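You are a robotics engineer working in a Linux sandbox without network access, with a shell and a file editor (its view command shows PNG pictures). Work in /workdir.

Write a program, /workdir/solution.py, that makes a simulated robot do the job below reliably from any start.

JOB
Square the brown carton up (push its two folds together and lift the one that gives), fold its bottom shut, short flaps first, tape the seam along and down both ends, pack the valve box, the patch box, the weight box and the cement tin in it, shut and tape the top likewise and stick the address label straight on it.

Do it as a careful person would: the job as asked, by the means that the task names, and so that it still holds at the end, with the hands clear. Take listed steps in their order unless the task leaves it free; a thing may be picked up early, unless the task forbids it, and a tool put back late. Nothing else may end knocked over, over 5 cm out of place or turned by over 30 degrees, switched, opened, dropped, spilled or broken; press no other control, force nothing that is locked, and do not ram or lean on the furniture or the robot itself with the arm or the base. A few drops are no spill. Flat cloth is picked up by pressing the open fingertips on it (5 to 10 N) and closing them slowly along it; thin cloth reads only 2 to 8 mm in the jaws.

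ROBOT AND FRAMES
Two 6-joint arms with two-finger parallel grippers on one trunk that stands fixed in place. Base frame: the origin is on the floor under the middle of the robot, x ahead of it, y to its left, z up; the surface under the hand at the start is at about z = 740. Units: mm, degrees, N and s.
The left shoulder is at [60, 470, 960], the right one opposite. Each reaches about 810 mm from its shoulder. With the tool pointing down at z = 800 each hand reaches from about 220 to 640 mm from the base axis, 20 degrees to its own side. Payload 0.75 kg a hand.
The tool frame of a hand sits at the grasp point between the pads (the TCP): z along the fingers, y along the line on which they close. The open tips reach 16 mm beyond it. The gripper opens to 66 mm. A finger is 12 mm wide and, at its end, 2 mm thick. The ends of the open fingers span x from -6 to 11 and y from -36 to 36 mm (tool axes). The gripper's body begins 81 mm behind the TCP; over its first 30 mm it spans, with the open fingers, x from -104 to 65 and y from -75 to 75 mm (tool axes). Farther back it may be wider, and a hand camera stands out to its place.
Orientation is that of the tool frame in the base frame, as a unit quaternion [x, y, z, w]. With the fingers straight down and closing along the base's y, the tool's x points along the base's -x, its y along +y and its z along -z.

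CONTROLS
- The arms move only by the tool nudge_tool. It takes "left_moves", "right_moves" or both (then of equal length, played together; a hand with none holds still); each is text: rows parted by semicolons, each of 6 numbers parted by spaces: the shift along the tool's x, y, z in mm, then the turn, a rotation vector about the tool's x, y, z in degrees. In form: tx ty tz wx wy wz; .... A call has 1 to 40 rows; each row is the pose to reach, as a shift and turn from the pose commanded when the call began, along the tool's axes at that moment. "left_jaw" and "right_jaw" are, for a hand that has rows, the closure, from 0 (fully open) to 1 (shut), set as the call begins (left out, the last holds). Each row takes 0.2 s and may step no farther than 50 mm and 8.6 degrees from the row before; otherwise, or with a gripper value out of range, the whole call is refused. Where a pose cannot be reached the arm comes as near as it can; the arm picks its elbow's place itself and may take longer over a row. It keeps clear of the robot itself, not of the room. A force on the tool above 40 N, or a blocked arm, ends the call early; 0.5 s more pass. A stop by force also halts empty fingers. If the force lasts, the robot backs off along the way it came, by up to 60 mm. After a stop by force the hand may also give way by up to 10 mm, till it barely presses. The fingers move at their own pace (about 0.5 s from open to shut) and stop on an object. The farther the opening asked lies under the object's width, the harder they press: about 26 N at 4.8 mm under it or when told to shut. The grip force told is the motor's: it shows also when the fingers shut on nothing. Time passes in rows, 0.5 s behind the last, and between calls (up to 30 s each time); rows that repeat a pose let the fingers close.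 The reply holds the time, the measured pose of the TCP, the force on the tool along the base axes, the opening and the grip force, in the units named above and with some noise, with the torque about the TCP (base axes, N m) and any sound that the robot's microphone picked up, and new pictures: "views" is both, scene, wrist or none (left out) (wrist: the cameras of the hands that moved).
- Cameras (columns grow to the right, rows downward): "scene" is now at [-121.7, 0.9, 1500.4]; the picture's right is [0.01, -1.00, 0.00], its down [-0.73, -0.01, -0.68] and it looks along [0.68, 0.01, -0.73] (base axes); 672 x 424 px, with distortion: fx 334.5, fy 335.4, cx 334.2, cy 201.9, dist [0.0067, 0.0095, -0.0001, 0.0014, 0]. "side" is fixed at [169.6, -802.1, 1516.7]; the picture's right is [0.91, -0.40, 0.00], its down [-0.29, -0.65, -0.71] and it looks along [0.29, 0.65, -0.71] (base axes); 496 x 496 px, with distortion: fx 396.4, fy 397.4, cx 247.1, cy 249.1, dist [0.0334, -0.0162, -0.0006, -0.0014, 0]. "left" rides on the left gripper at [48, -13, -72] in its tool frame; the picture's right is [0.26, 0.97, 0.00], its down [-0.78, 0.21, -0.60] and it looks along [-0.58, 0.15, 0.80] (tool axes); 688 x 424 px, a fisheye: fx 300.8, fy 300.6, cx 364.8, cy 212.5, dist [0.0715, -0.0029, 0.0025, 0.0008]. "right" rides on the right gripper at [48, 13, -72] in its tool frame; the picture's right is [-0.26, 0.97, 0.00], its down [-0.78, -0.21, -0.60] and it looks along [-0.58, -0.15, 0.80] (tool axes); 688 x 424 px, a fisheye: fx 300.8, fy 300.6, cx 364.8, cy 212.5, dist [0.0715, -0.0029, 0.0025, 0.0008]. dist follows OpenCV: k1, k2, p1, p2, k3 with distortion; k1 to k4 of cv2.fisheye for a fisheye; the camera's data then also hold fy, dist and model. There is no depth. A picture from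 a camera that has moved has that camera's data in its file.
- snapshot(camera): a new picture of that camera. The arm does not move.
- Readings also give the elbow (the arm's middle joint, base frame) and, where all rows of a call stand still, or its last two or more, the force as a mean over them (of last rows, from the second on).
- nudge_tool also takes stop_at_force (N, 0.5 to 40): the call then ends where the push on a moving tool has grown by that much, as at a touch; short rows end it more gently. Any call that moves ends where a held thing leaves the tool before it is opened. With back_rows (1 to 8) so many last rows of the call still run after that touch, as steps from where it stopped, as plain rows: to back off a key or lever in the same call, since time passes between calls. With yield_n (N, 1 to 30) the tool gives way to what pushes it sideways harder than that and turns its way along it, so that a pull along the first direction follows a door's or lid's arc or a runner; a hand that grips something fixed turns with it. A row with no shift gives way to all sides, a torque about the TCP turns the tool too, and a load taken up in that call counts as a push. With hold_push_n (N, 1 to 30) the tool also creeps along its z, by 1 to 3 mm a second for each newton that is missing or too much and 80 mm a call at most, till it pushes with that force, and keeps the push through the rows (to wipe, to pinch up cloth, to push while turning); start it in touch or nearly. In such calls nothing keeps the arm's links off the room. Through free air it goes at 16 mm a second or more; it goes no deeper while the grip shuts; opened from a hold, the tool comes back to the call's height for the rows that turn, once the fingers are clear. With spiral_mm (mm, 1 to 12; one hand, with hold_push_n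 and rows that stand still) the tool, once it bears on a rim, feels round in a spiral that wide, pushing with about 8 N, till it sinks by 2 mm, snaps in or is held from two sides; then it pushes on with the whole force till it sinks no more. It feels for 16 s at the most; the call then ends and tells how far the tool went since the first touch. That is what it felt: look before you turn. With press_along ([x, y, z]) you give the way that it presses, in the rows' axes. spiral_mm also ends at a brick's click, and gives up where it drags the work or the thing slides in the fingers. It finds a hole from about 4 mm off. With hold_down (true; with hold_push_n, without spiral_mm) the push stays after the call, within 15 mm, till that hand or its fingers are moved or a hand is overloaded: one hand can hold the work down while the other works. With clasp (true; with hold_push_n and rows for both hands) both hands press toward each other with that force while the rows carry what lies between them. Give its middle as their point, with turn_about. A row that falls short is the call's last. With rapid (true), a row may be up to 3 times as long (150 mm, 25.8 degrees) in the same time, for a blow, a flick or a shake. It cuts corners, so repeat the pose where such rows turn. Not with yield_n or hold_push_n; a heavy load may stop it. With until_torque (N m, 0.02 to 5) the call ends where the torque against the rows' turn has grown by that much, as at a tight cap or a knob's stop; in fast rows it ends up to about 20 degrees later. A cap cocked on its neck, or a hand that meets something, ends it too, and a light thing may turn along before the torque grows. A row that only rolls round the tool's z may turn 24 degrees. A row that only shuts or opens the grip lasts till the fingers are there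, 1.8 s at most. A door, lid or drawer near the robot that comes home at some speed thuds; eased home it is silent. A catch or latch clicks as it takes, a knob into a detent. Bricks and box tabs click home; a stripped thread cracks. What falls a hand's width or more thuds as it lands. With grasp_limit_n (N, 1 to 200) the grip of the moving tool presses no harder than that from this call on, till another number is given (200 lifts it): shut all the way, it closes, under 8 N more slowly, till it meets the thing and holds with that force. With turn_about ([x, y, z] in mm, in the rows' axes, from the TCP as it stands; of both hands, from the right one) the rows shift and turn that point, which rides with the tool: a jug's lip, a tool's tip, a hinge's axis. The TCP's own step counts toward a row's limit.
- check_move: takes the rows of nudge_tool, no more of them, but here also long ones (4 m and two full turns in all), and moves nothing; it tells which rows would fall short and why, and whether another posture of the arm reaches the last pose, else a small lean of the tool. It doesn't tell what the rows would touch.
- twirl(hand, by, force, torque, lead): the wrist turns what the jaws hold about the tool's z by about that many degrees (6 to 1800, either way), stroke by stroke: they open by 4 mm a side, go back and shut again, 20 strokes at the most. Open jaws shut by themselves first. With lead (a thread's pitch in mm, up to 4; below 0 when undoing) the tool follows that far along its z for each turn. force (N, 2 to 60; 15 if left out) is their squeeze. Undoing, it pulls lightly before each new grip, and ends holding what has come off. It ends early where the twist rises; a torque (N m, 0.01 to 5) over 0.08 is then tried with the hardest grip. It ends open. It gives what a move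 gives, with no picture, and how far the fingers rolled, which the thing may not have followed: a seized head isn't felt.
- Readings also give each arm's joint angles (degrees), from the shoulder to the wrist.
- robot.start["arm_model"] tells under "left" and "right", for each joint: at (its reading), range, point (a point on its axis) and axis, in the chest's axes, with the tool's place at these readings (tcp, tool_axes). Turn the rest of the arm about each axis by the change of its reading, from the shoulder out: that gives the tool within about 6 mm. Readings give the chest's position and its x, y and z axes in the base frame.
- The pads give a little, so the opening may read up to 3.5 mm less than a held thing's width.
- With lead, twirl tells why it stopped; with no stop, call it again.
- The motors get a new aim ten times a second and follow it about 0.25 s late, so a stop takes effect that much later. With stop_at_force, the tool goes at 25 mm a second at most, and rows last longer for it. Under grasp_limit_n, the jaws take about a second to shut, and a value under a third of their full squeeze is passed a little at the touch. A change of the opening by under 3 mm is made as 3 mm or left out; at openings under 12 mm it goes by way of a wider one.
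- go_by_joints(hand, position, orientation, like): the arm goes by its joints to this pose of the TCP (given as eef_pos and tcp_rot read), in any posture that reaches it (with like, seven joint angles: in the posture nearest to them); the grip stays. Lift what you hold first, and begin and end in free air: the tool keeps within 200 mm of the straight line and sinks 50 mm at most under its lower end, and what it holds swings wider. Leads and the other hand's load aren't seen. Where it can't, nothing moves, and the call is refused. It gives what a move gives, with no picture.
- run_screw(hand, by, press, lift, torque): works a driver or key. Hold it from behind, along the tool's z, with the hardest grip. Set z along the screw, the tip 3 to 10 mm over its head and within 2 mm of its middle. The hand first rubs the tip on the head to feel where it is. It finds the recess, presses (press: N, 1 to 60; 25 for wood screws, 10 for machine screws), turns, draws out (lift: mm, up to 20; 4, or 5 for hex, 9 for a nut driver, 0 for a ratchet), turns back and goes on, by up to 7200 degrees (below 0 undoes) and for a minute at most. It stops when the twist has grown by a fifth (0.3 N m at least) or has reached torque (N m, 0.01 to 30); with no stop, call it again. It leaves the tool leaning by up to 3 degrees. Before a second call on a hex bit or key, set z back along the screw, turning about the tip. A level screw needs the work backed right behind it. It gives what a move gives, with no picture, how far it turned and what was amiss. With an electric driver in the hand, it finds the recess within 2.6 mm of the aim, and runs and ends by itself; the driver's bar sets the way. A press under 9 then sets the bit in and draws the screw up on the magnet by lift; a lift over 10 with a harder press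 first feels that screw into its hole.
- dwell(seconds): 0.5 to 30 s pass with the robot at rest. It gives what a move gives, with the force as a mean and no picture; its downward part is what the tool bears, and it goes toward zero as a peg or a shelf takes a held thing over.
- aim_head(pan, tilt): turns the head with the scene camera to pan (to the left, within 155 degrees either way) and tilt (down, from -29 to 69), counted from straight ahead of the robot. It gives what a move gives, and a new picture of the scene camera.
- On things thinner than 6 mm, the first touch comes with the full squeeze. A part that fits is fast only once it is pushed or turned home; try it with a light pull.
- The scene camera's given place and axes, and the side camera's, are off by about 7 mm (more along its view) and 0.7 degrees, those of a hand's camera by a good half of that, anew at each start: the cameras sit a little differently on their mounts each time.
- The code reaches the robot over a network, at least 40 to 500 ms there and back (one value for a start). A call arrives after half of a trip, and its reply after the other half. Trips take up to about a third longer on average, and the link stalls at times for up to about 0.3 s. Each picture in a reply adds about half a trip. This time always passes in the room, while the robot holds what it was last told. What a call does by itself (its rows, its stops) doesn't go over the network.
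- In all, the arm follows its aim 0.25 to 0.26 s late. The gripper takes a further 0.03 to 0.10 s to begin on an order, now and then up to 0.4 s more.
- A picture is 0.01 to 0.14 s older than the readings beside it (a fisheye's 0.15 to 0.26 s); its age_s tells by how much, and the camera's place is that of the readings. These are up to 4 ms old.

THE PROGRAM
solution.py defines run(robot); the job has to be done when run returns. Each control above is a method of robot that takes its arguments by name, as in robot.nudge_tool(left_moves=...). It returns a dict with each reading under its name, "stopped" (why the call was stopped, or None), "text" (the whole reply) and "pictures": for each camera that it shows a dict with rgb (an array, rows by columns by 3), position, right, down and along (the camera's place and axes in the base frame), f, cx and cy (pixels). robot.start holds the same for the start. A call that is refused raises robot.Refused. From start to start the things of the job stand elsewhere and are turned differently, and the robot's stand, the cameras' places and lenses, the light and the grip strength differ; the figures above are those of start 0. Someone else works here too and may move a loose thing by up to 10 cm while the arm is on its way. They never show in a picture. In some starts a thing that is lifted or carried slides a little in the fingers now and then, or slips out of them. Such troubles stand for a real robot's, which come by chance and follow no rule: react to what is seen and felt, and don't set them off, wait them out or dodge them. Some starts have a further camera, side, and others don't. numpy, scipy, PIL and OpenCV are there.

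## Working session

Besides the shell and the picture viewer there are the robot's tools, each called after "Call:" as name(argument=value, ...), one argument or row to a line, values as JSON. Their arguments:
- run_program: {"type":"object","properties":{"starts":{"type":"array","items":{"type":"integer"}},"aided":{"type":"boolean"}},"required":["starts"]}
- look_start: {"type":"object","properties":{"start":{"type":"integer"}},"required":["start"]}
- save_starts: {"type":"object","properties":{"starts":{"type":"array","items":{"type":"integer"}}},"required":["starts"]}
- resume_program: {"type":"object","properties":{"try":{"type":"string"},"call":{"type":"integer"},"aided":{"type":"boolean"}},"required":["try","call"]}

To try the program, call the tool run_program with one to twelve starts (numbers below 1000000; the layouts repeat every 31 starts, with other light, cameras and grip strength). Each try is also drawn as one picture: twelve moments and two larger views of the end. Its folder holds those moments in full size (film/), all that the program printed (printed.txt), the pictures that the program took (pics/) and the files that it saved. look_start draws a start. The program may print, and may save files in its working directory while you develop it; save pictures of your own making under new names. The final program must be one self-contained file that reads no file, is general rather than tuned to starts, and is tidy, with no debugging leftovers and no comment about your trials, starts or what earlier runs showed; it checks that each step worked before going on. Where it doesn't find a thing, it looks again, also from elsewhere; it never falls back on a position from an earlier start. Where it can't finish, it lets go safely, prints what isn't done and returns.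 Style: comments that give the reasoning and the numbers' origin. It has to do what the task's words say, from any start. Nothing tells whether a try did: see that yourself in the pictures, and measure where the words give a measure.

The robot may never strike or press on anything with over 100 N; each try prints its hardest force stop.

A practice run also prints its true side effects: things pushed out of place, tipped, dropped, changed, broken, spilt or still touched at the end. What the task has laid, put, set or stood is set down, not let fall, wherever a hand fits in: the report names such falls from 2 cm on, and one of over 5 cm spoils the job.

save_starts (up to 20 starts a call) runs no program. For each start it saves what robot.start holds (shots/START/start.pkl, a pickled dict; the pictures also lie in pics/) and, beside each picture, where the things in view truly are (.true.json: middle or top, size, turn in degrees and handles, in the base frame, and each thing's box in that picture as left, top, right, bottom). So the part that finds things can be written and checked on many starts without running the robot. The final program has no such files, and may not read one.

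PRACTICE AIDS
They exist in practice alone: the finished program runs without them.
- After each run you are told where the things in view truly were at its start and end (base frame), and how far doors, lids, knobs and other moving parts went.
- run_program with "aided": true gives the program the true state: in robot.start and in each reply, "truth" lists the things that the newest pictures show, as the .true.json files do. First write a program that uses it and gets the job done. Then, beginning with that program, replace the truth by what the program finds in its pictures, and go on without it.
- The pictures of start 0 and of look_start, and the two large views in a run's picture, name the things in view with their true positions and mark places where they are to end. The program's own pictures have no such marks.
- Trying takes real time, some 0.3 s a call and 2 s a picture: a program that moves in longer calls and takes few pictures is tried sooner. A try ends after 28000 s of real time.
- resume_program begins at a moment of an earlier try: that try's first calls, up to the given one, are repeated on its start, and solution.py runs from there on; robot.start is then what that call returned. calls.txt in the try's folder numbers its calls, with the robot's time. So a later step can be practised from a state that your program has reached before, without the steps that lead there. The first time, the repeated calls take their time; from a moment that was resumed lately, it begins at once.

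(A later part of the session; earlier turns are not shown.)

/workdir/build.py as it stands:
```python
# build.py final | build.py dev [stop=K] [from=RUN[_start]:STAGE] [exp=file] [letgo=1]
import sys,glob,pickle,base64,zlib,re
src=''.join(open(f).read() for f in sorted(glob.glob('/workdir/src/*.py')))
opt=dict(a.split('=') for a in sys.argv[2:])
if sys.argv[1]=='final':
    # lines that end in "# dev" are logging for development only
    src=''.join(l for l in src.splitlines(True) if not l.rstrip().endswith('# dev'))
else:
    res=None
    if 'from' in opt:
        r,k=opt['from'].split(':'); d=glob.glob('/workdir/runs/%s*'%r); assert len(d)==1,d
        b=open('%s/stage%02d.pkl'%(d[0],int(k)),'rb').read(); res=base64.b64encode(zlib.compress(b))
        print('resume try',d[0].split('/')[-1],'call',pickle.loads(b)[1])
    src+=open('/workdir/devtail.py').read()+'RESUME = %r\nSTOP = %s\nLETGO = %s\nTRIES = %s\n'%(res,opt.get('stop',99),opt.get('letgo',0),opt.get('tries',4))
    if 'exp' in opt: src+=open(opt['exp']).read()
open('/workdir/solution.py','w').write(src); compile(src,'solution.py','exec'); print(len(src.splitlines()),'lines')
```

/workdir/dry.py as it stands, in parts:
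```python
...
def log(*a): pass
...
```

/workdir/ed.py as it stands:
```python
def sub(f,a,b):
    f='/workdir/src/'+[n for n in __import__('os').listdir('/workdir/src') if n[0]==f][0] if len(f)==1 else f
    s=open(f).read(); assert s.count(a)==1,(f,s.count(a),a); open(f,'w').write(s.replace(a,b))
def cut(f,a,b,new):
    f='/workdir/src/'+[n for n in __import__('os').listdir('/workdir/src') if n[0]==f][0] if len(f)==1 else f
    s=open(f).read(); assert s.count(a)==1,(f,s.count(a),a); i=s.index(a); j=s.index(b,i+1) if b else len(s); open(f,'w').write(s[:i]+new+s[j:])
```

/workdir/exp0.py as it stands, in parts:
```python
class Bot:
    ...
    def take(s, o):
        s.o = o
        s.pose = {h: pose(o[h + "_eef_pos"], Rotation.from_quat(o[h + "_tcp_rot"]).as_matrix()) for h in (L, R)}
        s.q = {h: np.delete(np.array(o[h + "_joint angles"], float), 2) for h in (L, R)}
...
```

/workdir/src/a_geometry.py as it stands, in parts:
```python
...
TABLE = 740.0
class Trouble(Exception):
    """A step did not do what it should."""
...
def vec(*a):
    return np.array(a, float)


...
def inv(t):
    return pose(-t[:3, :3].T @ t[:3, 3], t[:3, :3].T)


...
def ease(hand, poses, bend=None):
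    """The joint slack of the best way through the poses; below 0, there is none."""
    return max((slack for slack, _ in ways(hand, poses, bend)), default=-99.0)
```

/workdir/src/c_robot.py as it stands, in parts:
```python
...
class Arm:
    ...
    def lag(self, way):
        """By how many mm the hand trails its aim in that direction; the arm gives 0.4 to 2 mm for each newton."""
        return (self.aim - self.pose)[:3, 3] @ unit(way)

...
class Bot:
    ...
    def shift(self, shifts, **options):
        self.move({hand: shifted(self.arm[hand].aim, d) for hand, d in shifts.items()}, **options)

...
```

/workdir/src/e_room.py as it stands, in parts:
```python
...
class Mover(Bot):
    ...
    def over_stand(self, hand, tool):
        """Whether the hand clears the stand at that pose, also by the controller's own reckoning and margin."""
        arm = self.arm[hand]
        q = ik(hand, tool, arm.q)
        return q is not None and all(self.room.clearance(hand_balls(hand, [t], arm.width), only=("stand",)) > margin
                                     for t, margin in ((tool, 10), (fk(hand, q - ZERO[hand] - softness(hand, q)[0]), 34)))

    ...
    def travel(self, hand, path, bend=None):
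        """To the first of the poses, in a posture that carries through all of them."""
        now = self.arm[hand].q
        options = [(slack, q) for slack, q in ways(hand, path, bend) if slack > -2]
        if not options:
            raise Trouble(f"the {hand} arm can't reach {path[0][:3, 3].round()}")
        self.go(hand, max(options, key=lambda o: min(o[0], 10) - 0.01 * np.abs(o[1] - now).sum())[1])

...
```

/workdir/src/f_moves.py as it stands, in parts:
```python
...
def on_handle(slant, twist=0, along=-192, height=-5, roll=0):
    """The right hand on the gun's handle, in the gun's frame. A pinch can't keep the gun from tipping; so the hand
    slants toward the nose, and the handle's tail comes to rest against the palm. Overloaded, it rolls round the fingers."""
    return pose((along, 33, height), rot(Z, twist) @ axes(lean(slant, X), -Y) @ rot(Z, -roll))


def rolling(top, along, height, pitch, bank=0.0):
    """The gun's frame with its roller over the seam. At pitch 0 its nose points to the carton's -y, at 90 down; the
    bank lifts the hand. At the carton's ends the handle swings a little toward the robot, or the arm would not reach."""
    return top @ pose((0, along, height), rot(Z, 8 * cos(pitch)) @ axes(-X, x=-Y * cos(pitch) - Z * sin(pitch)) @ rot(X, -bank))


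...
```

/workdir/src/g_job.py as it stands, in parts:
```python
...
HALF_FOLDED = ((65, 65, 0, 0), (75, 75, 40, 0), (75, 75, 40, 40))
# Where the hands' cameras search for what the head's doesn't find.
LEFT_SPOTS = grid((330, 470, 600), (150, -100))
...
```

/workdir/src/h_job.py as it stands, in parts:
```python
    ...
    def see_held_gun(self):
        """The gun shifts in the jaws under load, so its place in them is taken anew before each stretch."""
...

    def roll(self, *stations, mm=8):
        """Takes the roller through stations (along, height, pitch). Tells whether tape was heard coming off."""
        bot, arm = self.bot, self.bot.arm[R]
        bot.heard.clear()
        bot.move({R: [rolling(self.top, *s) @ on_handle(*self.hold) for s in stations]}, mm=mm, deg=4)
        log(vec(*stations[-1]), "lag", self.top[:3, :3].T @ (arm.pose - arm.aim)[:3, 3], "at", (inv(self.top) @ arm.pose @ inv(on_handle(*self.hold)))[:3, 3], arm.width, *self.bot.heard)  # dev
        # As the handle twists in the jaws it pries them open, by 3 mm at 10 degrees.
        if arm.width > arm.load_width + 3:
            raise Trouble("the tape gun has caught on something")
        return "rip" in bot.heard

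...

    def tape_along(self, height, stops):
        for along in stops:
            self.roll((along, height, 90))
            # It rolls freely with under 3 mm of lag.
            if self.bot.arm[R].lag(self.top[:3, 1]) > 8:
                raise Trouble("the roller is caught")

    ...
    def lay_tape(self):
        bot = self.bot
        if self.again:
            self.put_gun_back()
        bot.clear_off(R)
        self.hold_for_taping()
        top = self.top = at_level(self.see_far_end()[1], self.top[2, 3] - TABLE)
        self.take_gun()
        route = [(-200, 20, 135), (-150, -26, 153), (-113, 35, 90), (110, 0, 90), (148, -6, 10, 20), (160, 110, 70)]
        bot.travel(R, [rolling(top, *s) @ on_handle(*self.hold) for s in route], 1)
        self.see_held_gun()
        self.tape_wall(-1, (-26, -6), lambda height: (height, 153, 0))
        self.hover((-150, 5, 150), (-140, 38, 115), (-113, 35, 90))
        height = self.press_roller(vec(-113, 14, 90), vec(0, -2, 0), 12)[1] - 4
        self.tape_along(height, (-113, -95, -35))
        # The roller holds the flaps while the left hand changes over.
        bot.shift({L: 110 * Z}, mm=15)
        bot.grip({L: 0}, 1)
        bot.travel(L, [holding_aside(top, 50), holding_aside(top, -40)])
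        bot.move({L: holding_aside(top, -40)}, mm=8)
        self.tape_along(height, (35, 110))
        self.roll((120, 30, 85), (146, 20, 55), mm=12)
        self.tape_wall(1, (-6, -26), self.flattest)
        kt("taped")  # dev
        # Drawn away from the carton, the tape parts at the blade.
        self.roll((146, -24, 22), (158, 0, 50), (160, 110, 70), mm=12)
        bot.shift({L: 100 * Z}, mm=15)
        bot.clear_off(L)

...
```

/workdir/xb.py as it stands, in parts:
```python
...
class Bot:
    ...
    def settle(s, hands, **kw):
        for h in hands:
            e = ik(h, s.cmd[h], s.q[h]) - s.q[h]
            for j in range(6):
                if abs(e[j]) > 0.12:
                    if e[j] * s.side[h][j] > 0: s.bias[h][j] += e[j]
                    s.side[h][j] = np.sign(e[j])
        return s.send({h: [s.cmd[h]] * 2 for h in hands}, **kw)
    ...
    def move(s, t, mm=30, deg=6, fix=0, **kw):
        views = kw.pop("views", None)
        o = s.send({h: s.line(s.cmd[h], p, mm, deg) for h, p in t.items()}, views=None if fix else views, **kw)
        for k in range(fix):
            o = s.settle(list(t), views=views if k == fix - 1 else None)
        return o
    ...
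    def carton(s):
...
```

```bash
cd /workdir; cat > e5.py <<'E'
from ed import *
cut('h','''    def roll(self, *stations, mm=8):''','''    def tape_along(''','''    def roller(self):
        """Where the roller has got to on the carton."""
        return (inv(self.top) @ self.bot.arm[R].pose @ inv(on_handle(*self.hold)))[:3, 3]

    def roll(self, *stations, mm=8):
        """Takes the roller through stations (along, height, pitch, bank). Tells whether tape was heard coming off."""
        bot, arm = self.bot, self.bot.arm[R]
        bot.heard.clear()
        bot.move({R: [rolling(self.top, *s) @ on_handle(*self.hold) for s in stations]}, mm=mm, deg=4)
        log(vec(*stations[-1]), "lag", self.top[:3, :3].T @ (arm.pose - arm.aim)[:3, 3], "at", self.roller(), arm.width, *self.bot.heard)  # dev
        # As the handle twists in the jaws it pries them open, by 3 mm at some 15 degrees.
        if arm.width > arm.load_width + 3:
            raise Trouble("the tape gun has caught on something")
        return "rip" in bot.heard

    def grip_gives(self):
        return self.bot.arm[R].width > self.bot.arm[R].load_width + 0.5

    def overpressed(self, way):
        """The tape takes from 3 to 5 N on; at about twice that the carton slides."""
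        return self.bot.arm[R].lag(self.top[:3, :3] @ way) > 9 or self.grip_gives()

    def hover(self, *stations):
        self.roll(*stations, mm=16)
        self.bot.settle(R)
        self.see_held_gun()

    def at_far_end(self, along, height):
        """The station there. The more squarely the gun points at a wall, the harder it can press before it twists in
        the jaws; but low on the upright carton its roll would come down on the bench."""
        return -along, height, np.interp(self.top[2, 3] + height - TABLE, (66, 84), (150, 153))

    def at_near_end(self, along, height):
        """Here the hand would come down on the robot's stand. The bank lifts it and keeps the handle's tail against
        the palm; at 20 degrees of bank the tape would not take."""
        for pitch in range(5, 20):
            tools = [rolling(self.top, y, height, pitch, 11) @ on_handle(*self.hold) for y in (148, 125)]
            if ease(R, tools, 1) > 3 and all(self.bot.over_stand(R, tool) for tool in tools):
                break
        return along, height, pitch, 11

    def tape_wall(self, end, station, heights):
        """The tape takes in stretches of 20 mm. In each the roller presses harder step by step till that is heard,
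        and the left hand pushes back against it. The gun's weight makes the arm sag."""
        along, sag = 140, 6
        self.hover(station(148, heights[0] + sag))
        self.bot.shift({L: 8 * end * self.top[:3, 1]})
        for height in heights:
            if self.grip_gives():
                along = 140
                self.hover(station(148, height + sag))
            for _ in range(9):
                if self.roll(station(along, height + sag), mm=4):
                    break
                if self.overpressed(-end * Y):
                    along += 2.5
                    break
                along, sag = along - 2.5, sag + np.clip(height - self.roller()[2], -2, 2)

''')
cut('h','''        route = [(-200, 20, 135)''','''        # The roller holds the flaps''','''        route = [(-200, 20, 135), (-150, -38, 153), (-113, 35, 90), (110, 0, 90), (148, -6, 10, 11), (160, 110, 70)]
        bot.travel(R, [rolling(top, *s) @ on_handle(*self.hold) for s in route], 1)
        self.see_held_gun()
        self.tape_wall(-1, self.at_far_end, TAPE_HEIGHTS[::-1])
        self.hover((-150, 5, 150), (-140, 38, 115), (-113, 35, 90))
        for height in range(14, -10, -2):
            if self.roll((-113, height, 90), mm=4) or self.overpressed(-Z):
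                break
        height -= 4
        self.tape_along(height, (-113, -95, -35))
''')
sub('h','self.tape_wall(1, (-6, -26), self.flattest)','self.tape_wall(1, self.at_near_end, TAPE_HEIGHTS)')
sub('g','''# Where the hands' cameras search''','''# Where the roller presses on the end walls: the tape goes about 55 mm down, as on the picture board.
TAPE_HEIGHTS = (-9, -28, -44)
# Where the hands' cameras search''')
E
python3 e5.py; python3 build.py dev tries=3 letgo=1; grep -n "flattest\|press_roller\|fit_edges\|over_stand" dry.py; cat dryall.sh; cat last.sh
```

```text
2687 lines
9:real=dict(locate=locate,fit_edges=fit_edges,find_good=find_good,find_gun=find_gun,find_label=find_label,find_fallen_gun=find_fallen_gun,tape_marks=tape_marks)
54:        globals().update(locate=loc,fit_edges=lambda v,m,x,*a:(np.array((49,-1,-195,-10) if caller('see_held_gun') else (0,0,0,12) if caller('see_held_label') else x,float),.8),find_good=good,find_gun=gun,find_fallen_gun=fallen,
#!/bin/bash
cd /workdir
python3 dry.py $1 $(seq 0 15) > /tmp/d1.txt 2>&1 & python3 dry.py $1 $(seq 16 30) > /tmp/d2.txt 2>&1; wait
cat /tmp/d1.txt /tmp/d2.txt | sed "s/(look: [^)]*) //" > /tmp/d.txt
grep -v calls /tmp/d.txt | sed 's/, [0-9]*)/)/g' | sort | uniq -c | sort -rn | cut -c1-200 | head -${2:-20}
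grep calls /tmp/d.txt | sed 's/.*worst//; s/ [0-9]*s$//' | sort | uniq -c | sort -k2 | head -8
#!/bin/bash
# last.sh [width] [grep -v pattern]
cd /workdir; D=$(ls -d runs/* | tail -1); ln -sfn $D cur; echo $D $(date +%H:%M); grep -vE "${2:-^$}" $D/log.txt 2>/dev/null | sed "s/ [lrfk][bt]=-\?[01]\b//g" | cut -c1-${1:-200}; grep -A8 Traceback $D/printed.txt | cut -c1-200
```

```bash
cd /workdir; cat dry.py
```

```text
# whole job, kinematics only, with stubbed eyes: python3 dry.py [faults=N] layouts...
exec(open('t0.py').read())
import traceback,random
class Spy: T={}; n=0
def log(*a): pass
def carton_words(): return ''
def rep(*a): pass
def kt(*a): pass
real=dict(locate=locate,fit_edges=fit_edges,find_good=find_good,find_gun=find_gun,find_label=find_label,find_fallen_gun=find_fallen_gun,tape_marks=tape_marks)
def caller(*names): return next((f.name for f in traceback.extract_stack()[::-1] if f.name in names),None)
class Fake(Mover):
    def __init__(s,v,faults):
        s.arm={h:Arm(h) for h in(L,R)}; s.room=Room(); s.v=v; s.heard=[]; s.errors=0; s.n=0; s.faults=faults; s.reply={}; s.worst=(99,)
        for h,a in s.arm.items(): a.q=vec(10,-15,95,0,45,0); a.pose=a.aim=a.told=a.read=fk(h,a.q); a.force=np.zeros(3); a.width=66
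    def survey(s): pass
    def see(s,camera='scene'): return s.v
    def jump(s,h,q): a=s.arm[h]; a.q=q; a.pose=a.aim=a.told=fk(h,q)
    def send(s,paths,*x,**k):
        for h,p in paths.items():
            a=s.arm[h]; qs=follow(h,p,a.q)
            if qs:
                m=min(min(slack_of_posture(h,q) for q in qs),s.room.clearance(hand_balls(h,p,a.jaw),only=('stand',))+3)
                s.worst=min(s.worst,(round(m),h,[f.name for f in traceback.extract_stack() if f.filename=='src'][1:3])); a.next=qs[-1]
        Mover.send(s,paths,*x,**k)
    def call(s,control,**k):
        s.n+=1
        for h,a in s.arm.items():
            a.q=getattr(a,'next',a.q) if h+'_moves' in k else a.q; a.pose=a.aim
            if caller('hold_shut','lay_tape','fold_long') and h==L and J.top is not None and -60<at(inv(J.top)@a.aim,TIP*Z)[2]<0 and a.aim[2,2]<-.4:
                a.pose=shifted(a.aim,-at(inv(J.top)@a.aim,TIP*Z)[2]*Z)
            if h+'_jaw' in k: a.width=a.jaw or {'take':45,'take_gun':22,'fetch_gun':22,'see_held_gun':22}.get(caller('take','take_gun','fetch_gun','see_held_gun'),3)
        if s.n in s.faults:
            for a in s.arm.values():
                if random.random()<.6 and a.load is not None and a.load_width>5: a.load=None; W['fallen']=a.hand==R
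            raise Trouble('injected')
Arm.lag=lambda s,way: 0 if caller('tape_along') else random.uniform(0,30)
def looks_shut(v,t): return bool(caller('tape_is_whole','stick_label','check_label') or caller('see_roll','turn_over') and not W.get('up') or caller('hold_for_taping') and not caller('fold_long') and random.random()<.5)
def dry(n,nf):
    global J,W
    globals().update(real); W={}
    v=load(f'shots/{n}/pics/000_scene'); J=Job.__new__(Job); M=Mover; globals()['Mover']=lambda r:Fake(v,set(random.sample(range(5,520),nf))); J.__init__(None); globals()['Mover']=M
    old=pickle.load(open(f'/tmp/job{n}.pkl','rb'))
    def look():
        J.flat,J.label,J.gun,J.room.solids,J.room.front,J.room.left=old.flat,old.label,old.gun,old.room.solids,old.room.front,old.room.left
        for k,f in old.goods.items(): J.note_good(Good(k,SIZES[k],f))
        def loc(view,model,guesses,*a):
            g=np.array(guesses[-2 if len(guesses)==4 and len(guesses[0])==4 else 0],float); sup=.6
            if caller('see_roll') and len(g)==8 and g[4]==0 and W.get('up'): sup=.8
            return g,sup+(.1 if caller('fit_standing') and caller('stands') and W.get('stood') else 0)
        def good(view,name,*a):
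            g=J.goods[name]; return [(1,g.moved(at_level(J.top,0)) if W.get(name) else g)]
        def gun(view): return None if W.get('fallen') else J.gun_home if J.gun_home is not None else J.gun
        def fallen(view): W['fallen']=False; return level(400,-650,30,769)@pose(r=rot(X,180))@pose((141.5,-50.5,0))
        globals().update(locate=loc,fit_edges=lambda v,m,x,*a:(np.array((49,-1,-195,-10) if caller('see_held_gun') else (0,0,0,12) if caller('see_held_label') else x,float),.8),find_good=good,find_gun=gun,find_fallen_gun=fallen,
            find_label=lambda v,h,*a:old.label if h==FEEDER_TOP else label_place(J.top),tape_marks=lambda v,t,s:np.ones(len(s)))
    def after(name,f):
        m=getattr(J,name); setattr(J,name,lambda *a,**k:(f(*a,**k) if name=='release' else None,m(*a,**k),f(*a,**k) if name!='release' else None)[1])
    after('tip_up',lambda:W.update(stood=1)); after('clasp',lambda h,*a:W.update(up=W.get('up') or h is turning)); after('release',lambda:W.update({J.carried[0].name:caller('set_down') is None}))
    if nf==0:
        try: J.look_round()
        except Trouble as e: print('(look:',e,')',end=' ')
    J.look_round=look; t=time.time()
    for w,step in J.steps():
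        try: J.attempt(step)
        except Trouble as e: print(n,'FAILED',w,e); J.let_go(); break
    print(n,'calls',J.bot.n,'worst',J.bot.worst,'%.0fs'%(time.time()-t))
nf=next((int(a[7:]) for a in sys.argv[1:] if a.startswith('faults=')),0)
if nf:
    _p=print
    def print(*a,**k):
        if not (a[0]=='again:' and str(a[1])=='injected'): _p(*a,**k)
for n in [int(a) for a in sys.argv[1:] if a.isdigit()]: dry(n,nf)
```

```bash
cd /workdir; python3 build.py dev from=108_start8:17 tries=2 stop=19
```

```text
resume try 108_start8 call 567
2687 lines
```

Call:
resume_program(
  try="108_start8",
  call=567,
  aided=true,
)

```text
start 8: the program ran to its end; ended at 1319 s after 86 calls; force stops 0; side effects: none; picture: runs/111_start8/film.png
truly, at the start (base frame, mm): brown carton middle [393.0, -13.0, 742.0], turned -90.0 degrees; valve box middle [305.0, 192.0, 761.0], turned -29.0 degrees; brown carton inside top [349.0, -13.0, 828.0], turned -90.0 degrees; patch box middle [346.0, 364.0, 756.0], turned -57.0 degrees; weight box middle [446.0, 322.0, 757.0], turned -13.0 degrees; cement tin middle [467.0, 173.0, 766.0], turned -117.0 degrees; address label middle [568.0, 277.0, 815.0], turned -107.0 degrees; brown carton left wall middle [394.0, 22.0, 749.0], turned to 2.0 degrees (shut 90.0, open 0.0); brown carton left bottom flap middle [304.0, 23.0, 749.0], turned to 0.0 degrees (shut 90.0, open 0.0); brown carton front bottom flap middle [300.0, -12.0, 742.0], turned to 0.0 degrees (shut 90.0, open 0.0); brown carton left top flap middle [484.0, 21.0, 749.0], turned to 0.0 degrees (shut 90.0, open 0.0); brown carton front top flap middle [487.0, -14.0, 742.0], turned to 0.0 degrees (shut 90.0, open 0.0); brown carton back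 wall middle [392.0, -183.0, 752.0], turned to 178.0 degrees (shut 90.0, open 0.0); brown carton back bottom flap middle [298.0, -182.0, 752.0], turned to 0.0 degrees (shut 90.0, open 0.0); spare tape roll middle [470.0, 450.0, 764.0], turned -90.0 degrees; brown carton back top flap middle [486.0, -184.0, 752.0], turned to 0.0 degrees (shut 90.0, open 0.0)
truly, at the end (base frame, mm): brown carton middle [466.0, -132.0, 792.0], turned -53.0 degrees; valve box middle [468.0, -202.0, 768.0], turned -61.0 degrees; brown carton inside top [397.0, -184.0, 748.0], turned -53.0 degrees; patch box middle [408.0, -126.0, 763.0], turned 130.0 degrees; weight box middle [345.0, -174.0, 764.0], turned -55.0 degrees; cement tin middle [400.0, -249.0, 773.0], turned -171.0 degrees; address label middle [568.0, 277.0, 815.0], turned -107.0 degrees; brown carton right top flap middle [446.0, -249.0, 839.0], turned to 90.0 degrees (shut 90.0, open 0.0); brown carton right wall middle [473.0, -283.0, 792.0], turned to 88.4 degrees (shut 90.0, open 0.0); red tape gun middle [482.0, -435.0, 769.0], turned 29.0 degrees; brown carton back top flap middle [365.0, -214.0, 843.0], turned to 90.2 degrees (shut 90.0, open 0.0); brown carton front top flap middle [432.0, -158.0, 843.0], turned to 90.3 degrees (shut 90.0, open 0.0); brown carton back wall middle [331.0, -240.0, 792.0], turned to 91.6 degrees (shut 90.0, open 0.0); brown carton back bottom flap middle [365.0, -214.0, 742.0], turned to 90.0 degrees (shut 90.0, open 0.0); brown carton left top flap middle [352.0, -123.0, 839.0], turned to 90.0 degrees (shut 90.0, open 0.0); brown carton front bottom flap middle [432.0, -158.0, 742.0], turned to 90.0 degrees (shut 90.0, open 0.0)
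truly, parts that move: brown carton left wall turns from 90 (shut) to 0 (open) degrees: 2 at the start, 2 to 135 on the way, 88.4 at the end; brown carton left bottom flap turns from 90 (shut) to 0 (open) degrees: 0 at the start, 0 to 118.3 on the way, 89.7 at the end; brown carton front bottom flap turns from 90 (shut) to 0 (open) degrees: 0 at the start, 0 to 90.3 on the way, 90 at the end; brown carton left top flap turns from 90 (shut) to 0 (open) degrees: 0 at the start, 0 to 116.8 on the way, 90 at the end; brown carton front top flap turns from 90 (shut) to 0 (open) degrees: 0 at the start, -0.4 to 90.3 on the way, 90.3 at the end; brown carton back wall turns from 90 (shut) to 0 (open) degrees: 178 at the start, 45 to 178 on the way, 91.6 at the end; brown carton back bottom flap turns from 90 (shut) to 0 (open) degrees: 0 at the start, -0.9 to 90.3 on the way, 90 at the end; brown carton back top flap turns from 90 (shut) to 0 (open) degrees: 0 at the start, 0 to 90.3 on the way, 90.2 at the end
reached step 19
```

```bash
cd /workdir; cat > lg.sh <<'E'
#!/bin/bash
# lg.sh run [pattern] [width]
cat /workdir/runs/$1*/log.txt | grep -v "nudge_tool *heard" | grep -E "${2:-.}" | sed "s/ [lrfk][bt]=-\?[0-9]*\b//g; s/  */ /g; s/\[ /[/g; s/\. / /g" | cut -c1-${3:-150}
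E
chmod +x lg.sh; ./lg.sh 111
```

```text
#568 seam hold [-0.9 9.6 7.1]
#569 standing [403.1 -185.1 37.9 0.9 93.3 93.6 89.3 88.9] 0.75 K [398.6 -186 792.3] yaw 37.2 l_z 0.00 h_z 1.00 th 88
#569 seam hold [-0.8 10.4 7.1]
#573 far end [-1.5 5.8 -0.3 0.7] 0.43
#576 gun [637.3 -398.9 769 ] 32 1.0
#585 held [48.1 -0.6 -193.6 -11.5 -0.3] 0.79 w 21.8 roller [25.9 -310.8 -19.7]
#588 held [48.4 -0.2 -194.1 -12.7 -0.3] 0.80 w 21.8 roller [-5.4 -201.3 13.2]
#589 [-148 -38 150.] lag [-4.4 -0.2 -6.4] at [-6.7 -149 -46.8] 21.8
#592 held [48 0.1 -194 -12.3 -0.2] 0.81 w 21.8 roller [-1.8 -147.4 -40.6]
#594 [-140 -38 150.] lag [0.1 0.9 -8.2] at [0.1 -139.2 -46.4] 21.8
#595 [-137.5 -36 150.2] lag [-0.6 -0.3 -7.7] at [-0.4 -138.3 -45 ] 21.8
#596 [-135 -35 150.3] lag [-0.8 -2.1 -7 ] at [0.5 -138 -44.3] 21.8
#597 [-132.5 -34.7 150.4] lag [-1.5 -4.3 -5.3] at [1 -137.8 -42.4] 21.8 rip
#598 [-132.5 -18.7 153 ] lag [-1.9 -4 -3.6] at [-0.9 -137.8 -26.1] 21.8
#599 [-130 -20.6 152.7] lag [-2 -6.7 -5.2] at [0.9 -137.8 -28.6] 21.8 rip
#600 [-130 -1.6 153 ] lag [-2.9 -4.7 -7 ] at [-1.4 -135.6 -11.2] 22.1
#601 [-127.5 0.4 153 ] lag [-3.6 -6.4 -5.1] at [-1.5 -135.1 -8.1] 22.4 rip
#602 [-113 35 90.] lag [-1.6 -0.4 -7.4] at [-4.5 -110.8 28.2] 21.8
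#605 held [48.6 -0.7 -195.1 -13 -0.4] 0.84 w 21.8 roller [-1.6 -117 32.2]
#606 [-113 14 90.] lag [-1.7 1.8 -2.5] at [-3.5 -110.9 11.7] 21.8 rip
#607 [-113 10 90.] lag [-0.4 0.7 0.7] at [0.8 -111.1 10.8] 21.8
#608 [-95 10 90.] lag [-1.5 0.4 1.4] at [-1 -95.5 11.3] 21.8 rip
#609 [-35 10 90.] lag [-2.3 -1.7 0.7] at [-1.7 -37.1 10.6] 21.8 rip rip
#614 [35 10 90.] lag [-2.3 0.4 0.1] at [-2.4 34.5 9.9] 21.8 rip rip
#615 [110 10 90.] lag [-0.9 -2.1 -0.3] at [-0.9 108.1 9.8] 21.8 rip rip
#616 [146 20 55.] lag [-2.7 0.4 -5 ] at [-5.7 148.4 14.2] 21.8
#617 [148 -3 5 11.] lag [-0.1 -2.7 1.4] at [-2.3 145.9 -4.3] 21.8
#620 held [47.9 -0.8 -195.3 -12.4 -0.3] 0.76 w 21.8 roller [-0.5 148.7 0.9]
#622 [140 -3 5 11.] lag [-0.4 4.1 2.7] at [2.7 145.3 -4.4] 21.8
#623 [137.5 -5 6 11 ] lag [-1.2 3.5 -0.6] at [1.8 142.1 -9.2] 21.8
#624 [135 -4.8 6 11 ] lag [-1.3 4.2 -0.7] at [1.5 140.4 -9.2] 21.8
#625 [132.5 -4.6 6 11 ] lag [-1.6 4.3 -0.8] at [1 138 -9.] 21.8
#626 [130 -4.5 6 11 ] lag [-1.6 5 -0.7] at [0.8 136.1 -9 ] 21.8
#627 [127.5 -4.5 6 11 ] lag [-1.8 5.5 -0.7] at [0.6 134.1 -8.9] 21.8
#628 [125 -4.6 6 11 ] lag [-1.8 6.1 -1.2] at [0.4 132.4 -10.1] 21.8
#629 [122.5 -3.5 6 11 ] lag [-2.4 7.5 -2.2] at [0.8 131.3 -10.1] 22.1 rip
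#630 [122.5 -22.5 10 11 ] lag [-3.3 6.8 -1.5] at [-1.2 130.9 -28.4] 21.8
#631 [120 -22.1 10 11 ] lag [-3.8 8.6 -2.2] at [-1.2 130.4 -29.1] 22.1 rip
#632 [120 -38.1 13 11 ] lag [-4.5 7.5 -0 ] at [-2.6 129.8 -43.5] 22.1
#633 [117.5 -38.6 13 11 ] lag [-4.2 9 0.9] at [-1.3 129.5 -44.6] 22.1
#634 taped K [398.5 -186 792.3] yaw 37.1 l_z -0.00 h_z 1.00 th 88
#635 [160 110 70.] lag [-1.5 1.8 -8.9] at [-5.5 161 101.5] 22.1 snap
#637 === done 17 tape the top cpu 6 t 1289.7
#639 held [48.4 0.1 -194.7 -12.3 0.7] 0.84 w 22.1 roller [-3.8 168 104.7]
#642 laid r at [457.5 -475.4 766.1] err [2.5 -0.8 6.1] [-0.2 -0.8 0.1] F [0 -0.8 18.1] w 21.8
#646 gun [635.2 -407 769 ] 30 1.0
#649 standing [402.8 -185.2 37.6 0.8 82.1 81.2 30.7 53.2] 0.54 K [398.8 -186.2 792 ] yaw 37.3 l_z -0.00 h_z 1.00 th 88
#653 far end [-1.1 5.7 0 1.3] 0.40
#653 tape [[20 21 20 20 20 22 22 23 24 23 24 22 98 90 0 0.]
 [-2 8 23 37 50 56 58 58 59 56 54 0 0 0 132 130.]]
#653 === done 18 put the gun back and check the top's tape cpu 2 t None
```

```bash
cd /workdir; ls; wc -l src/*.py
```

```text
an1.py
an10.py
an11.py
an2.py
an3.py
an4.py
an5.py
an6.py
an7.py
an8.py
an9.py
base.py
build.py
calib.py
cam.py
dev.py
devtail.py
dry.py
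dryall.sh
e1.py
e2.py
e3.py
e4.py
e5.py
ed.py
exp0.py
exp1.py
exp10.py
exp11.py
exp12.py
exp13.py
exp14.py
exp15.py
exp16.py
exp17.py
exp18.py
exp19.py
exp2.py
exp20.py
exp21.py
exp22.py
exp23.py
exp24.py
exp25.py
exp26.py
exp27.py
exp3.py
exp4.py
exp40.py
exp5.py
exp6.py
exp7.py
exp8.py
exp9.py
feas.py
kin.py
last.sh
lay.py
lg.sh
lint.py
log.txt
lt.py
mk.py
mock.py
mont.py
peek.py
pics
runs
s1.py
s2.py
shots
solution.py
src
src_096
start0
t0.py
t1.py
t10.py
t11.py
t12.py
t13.py
t14.py
t15.py
t16.py
t17.py
t18.py
t19.py
t2.py
t20.py
t21.py
t22.py
t23.py
t24.py
t25.py
t26.py
t27.py
t28.py
t29.py
t3.py
t30.py
t31.py
t32.py
t33.py
t34.py
t35.py
t36.py
t37.py
t4.py
t5.py
t6.py
t7.py
t8.py
t9.py
v
x1.py
x2.py
x3.py
x4.py
x5.py
x_l1.py
x_l2.py
x_p.py
xb.py
   235 src/a_geometry.py
   289 src/b_view.py
   300 src/c_robot.py
   199 src/d_things.py
   231 src/e_room.py
   268 src/f_moves.py
   577 src/g_job.py
   475 src/h_job.py
  2574 total
```

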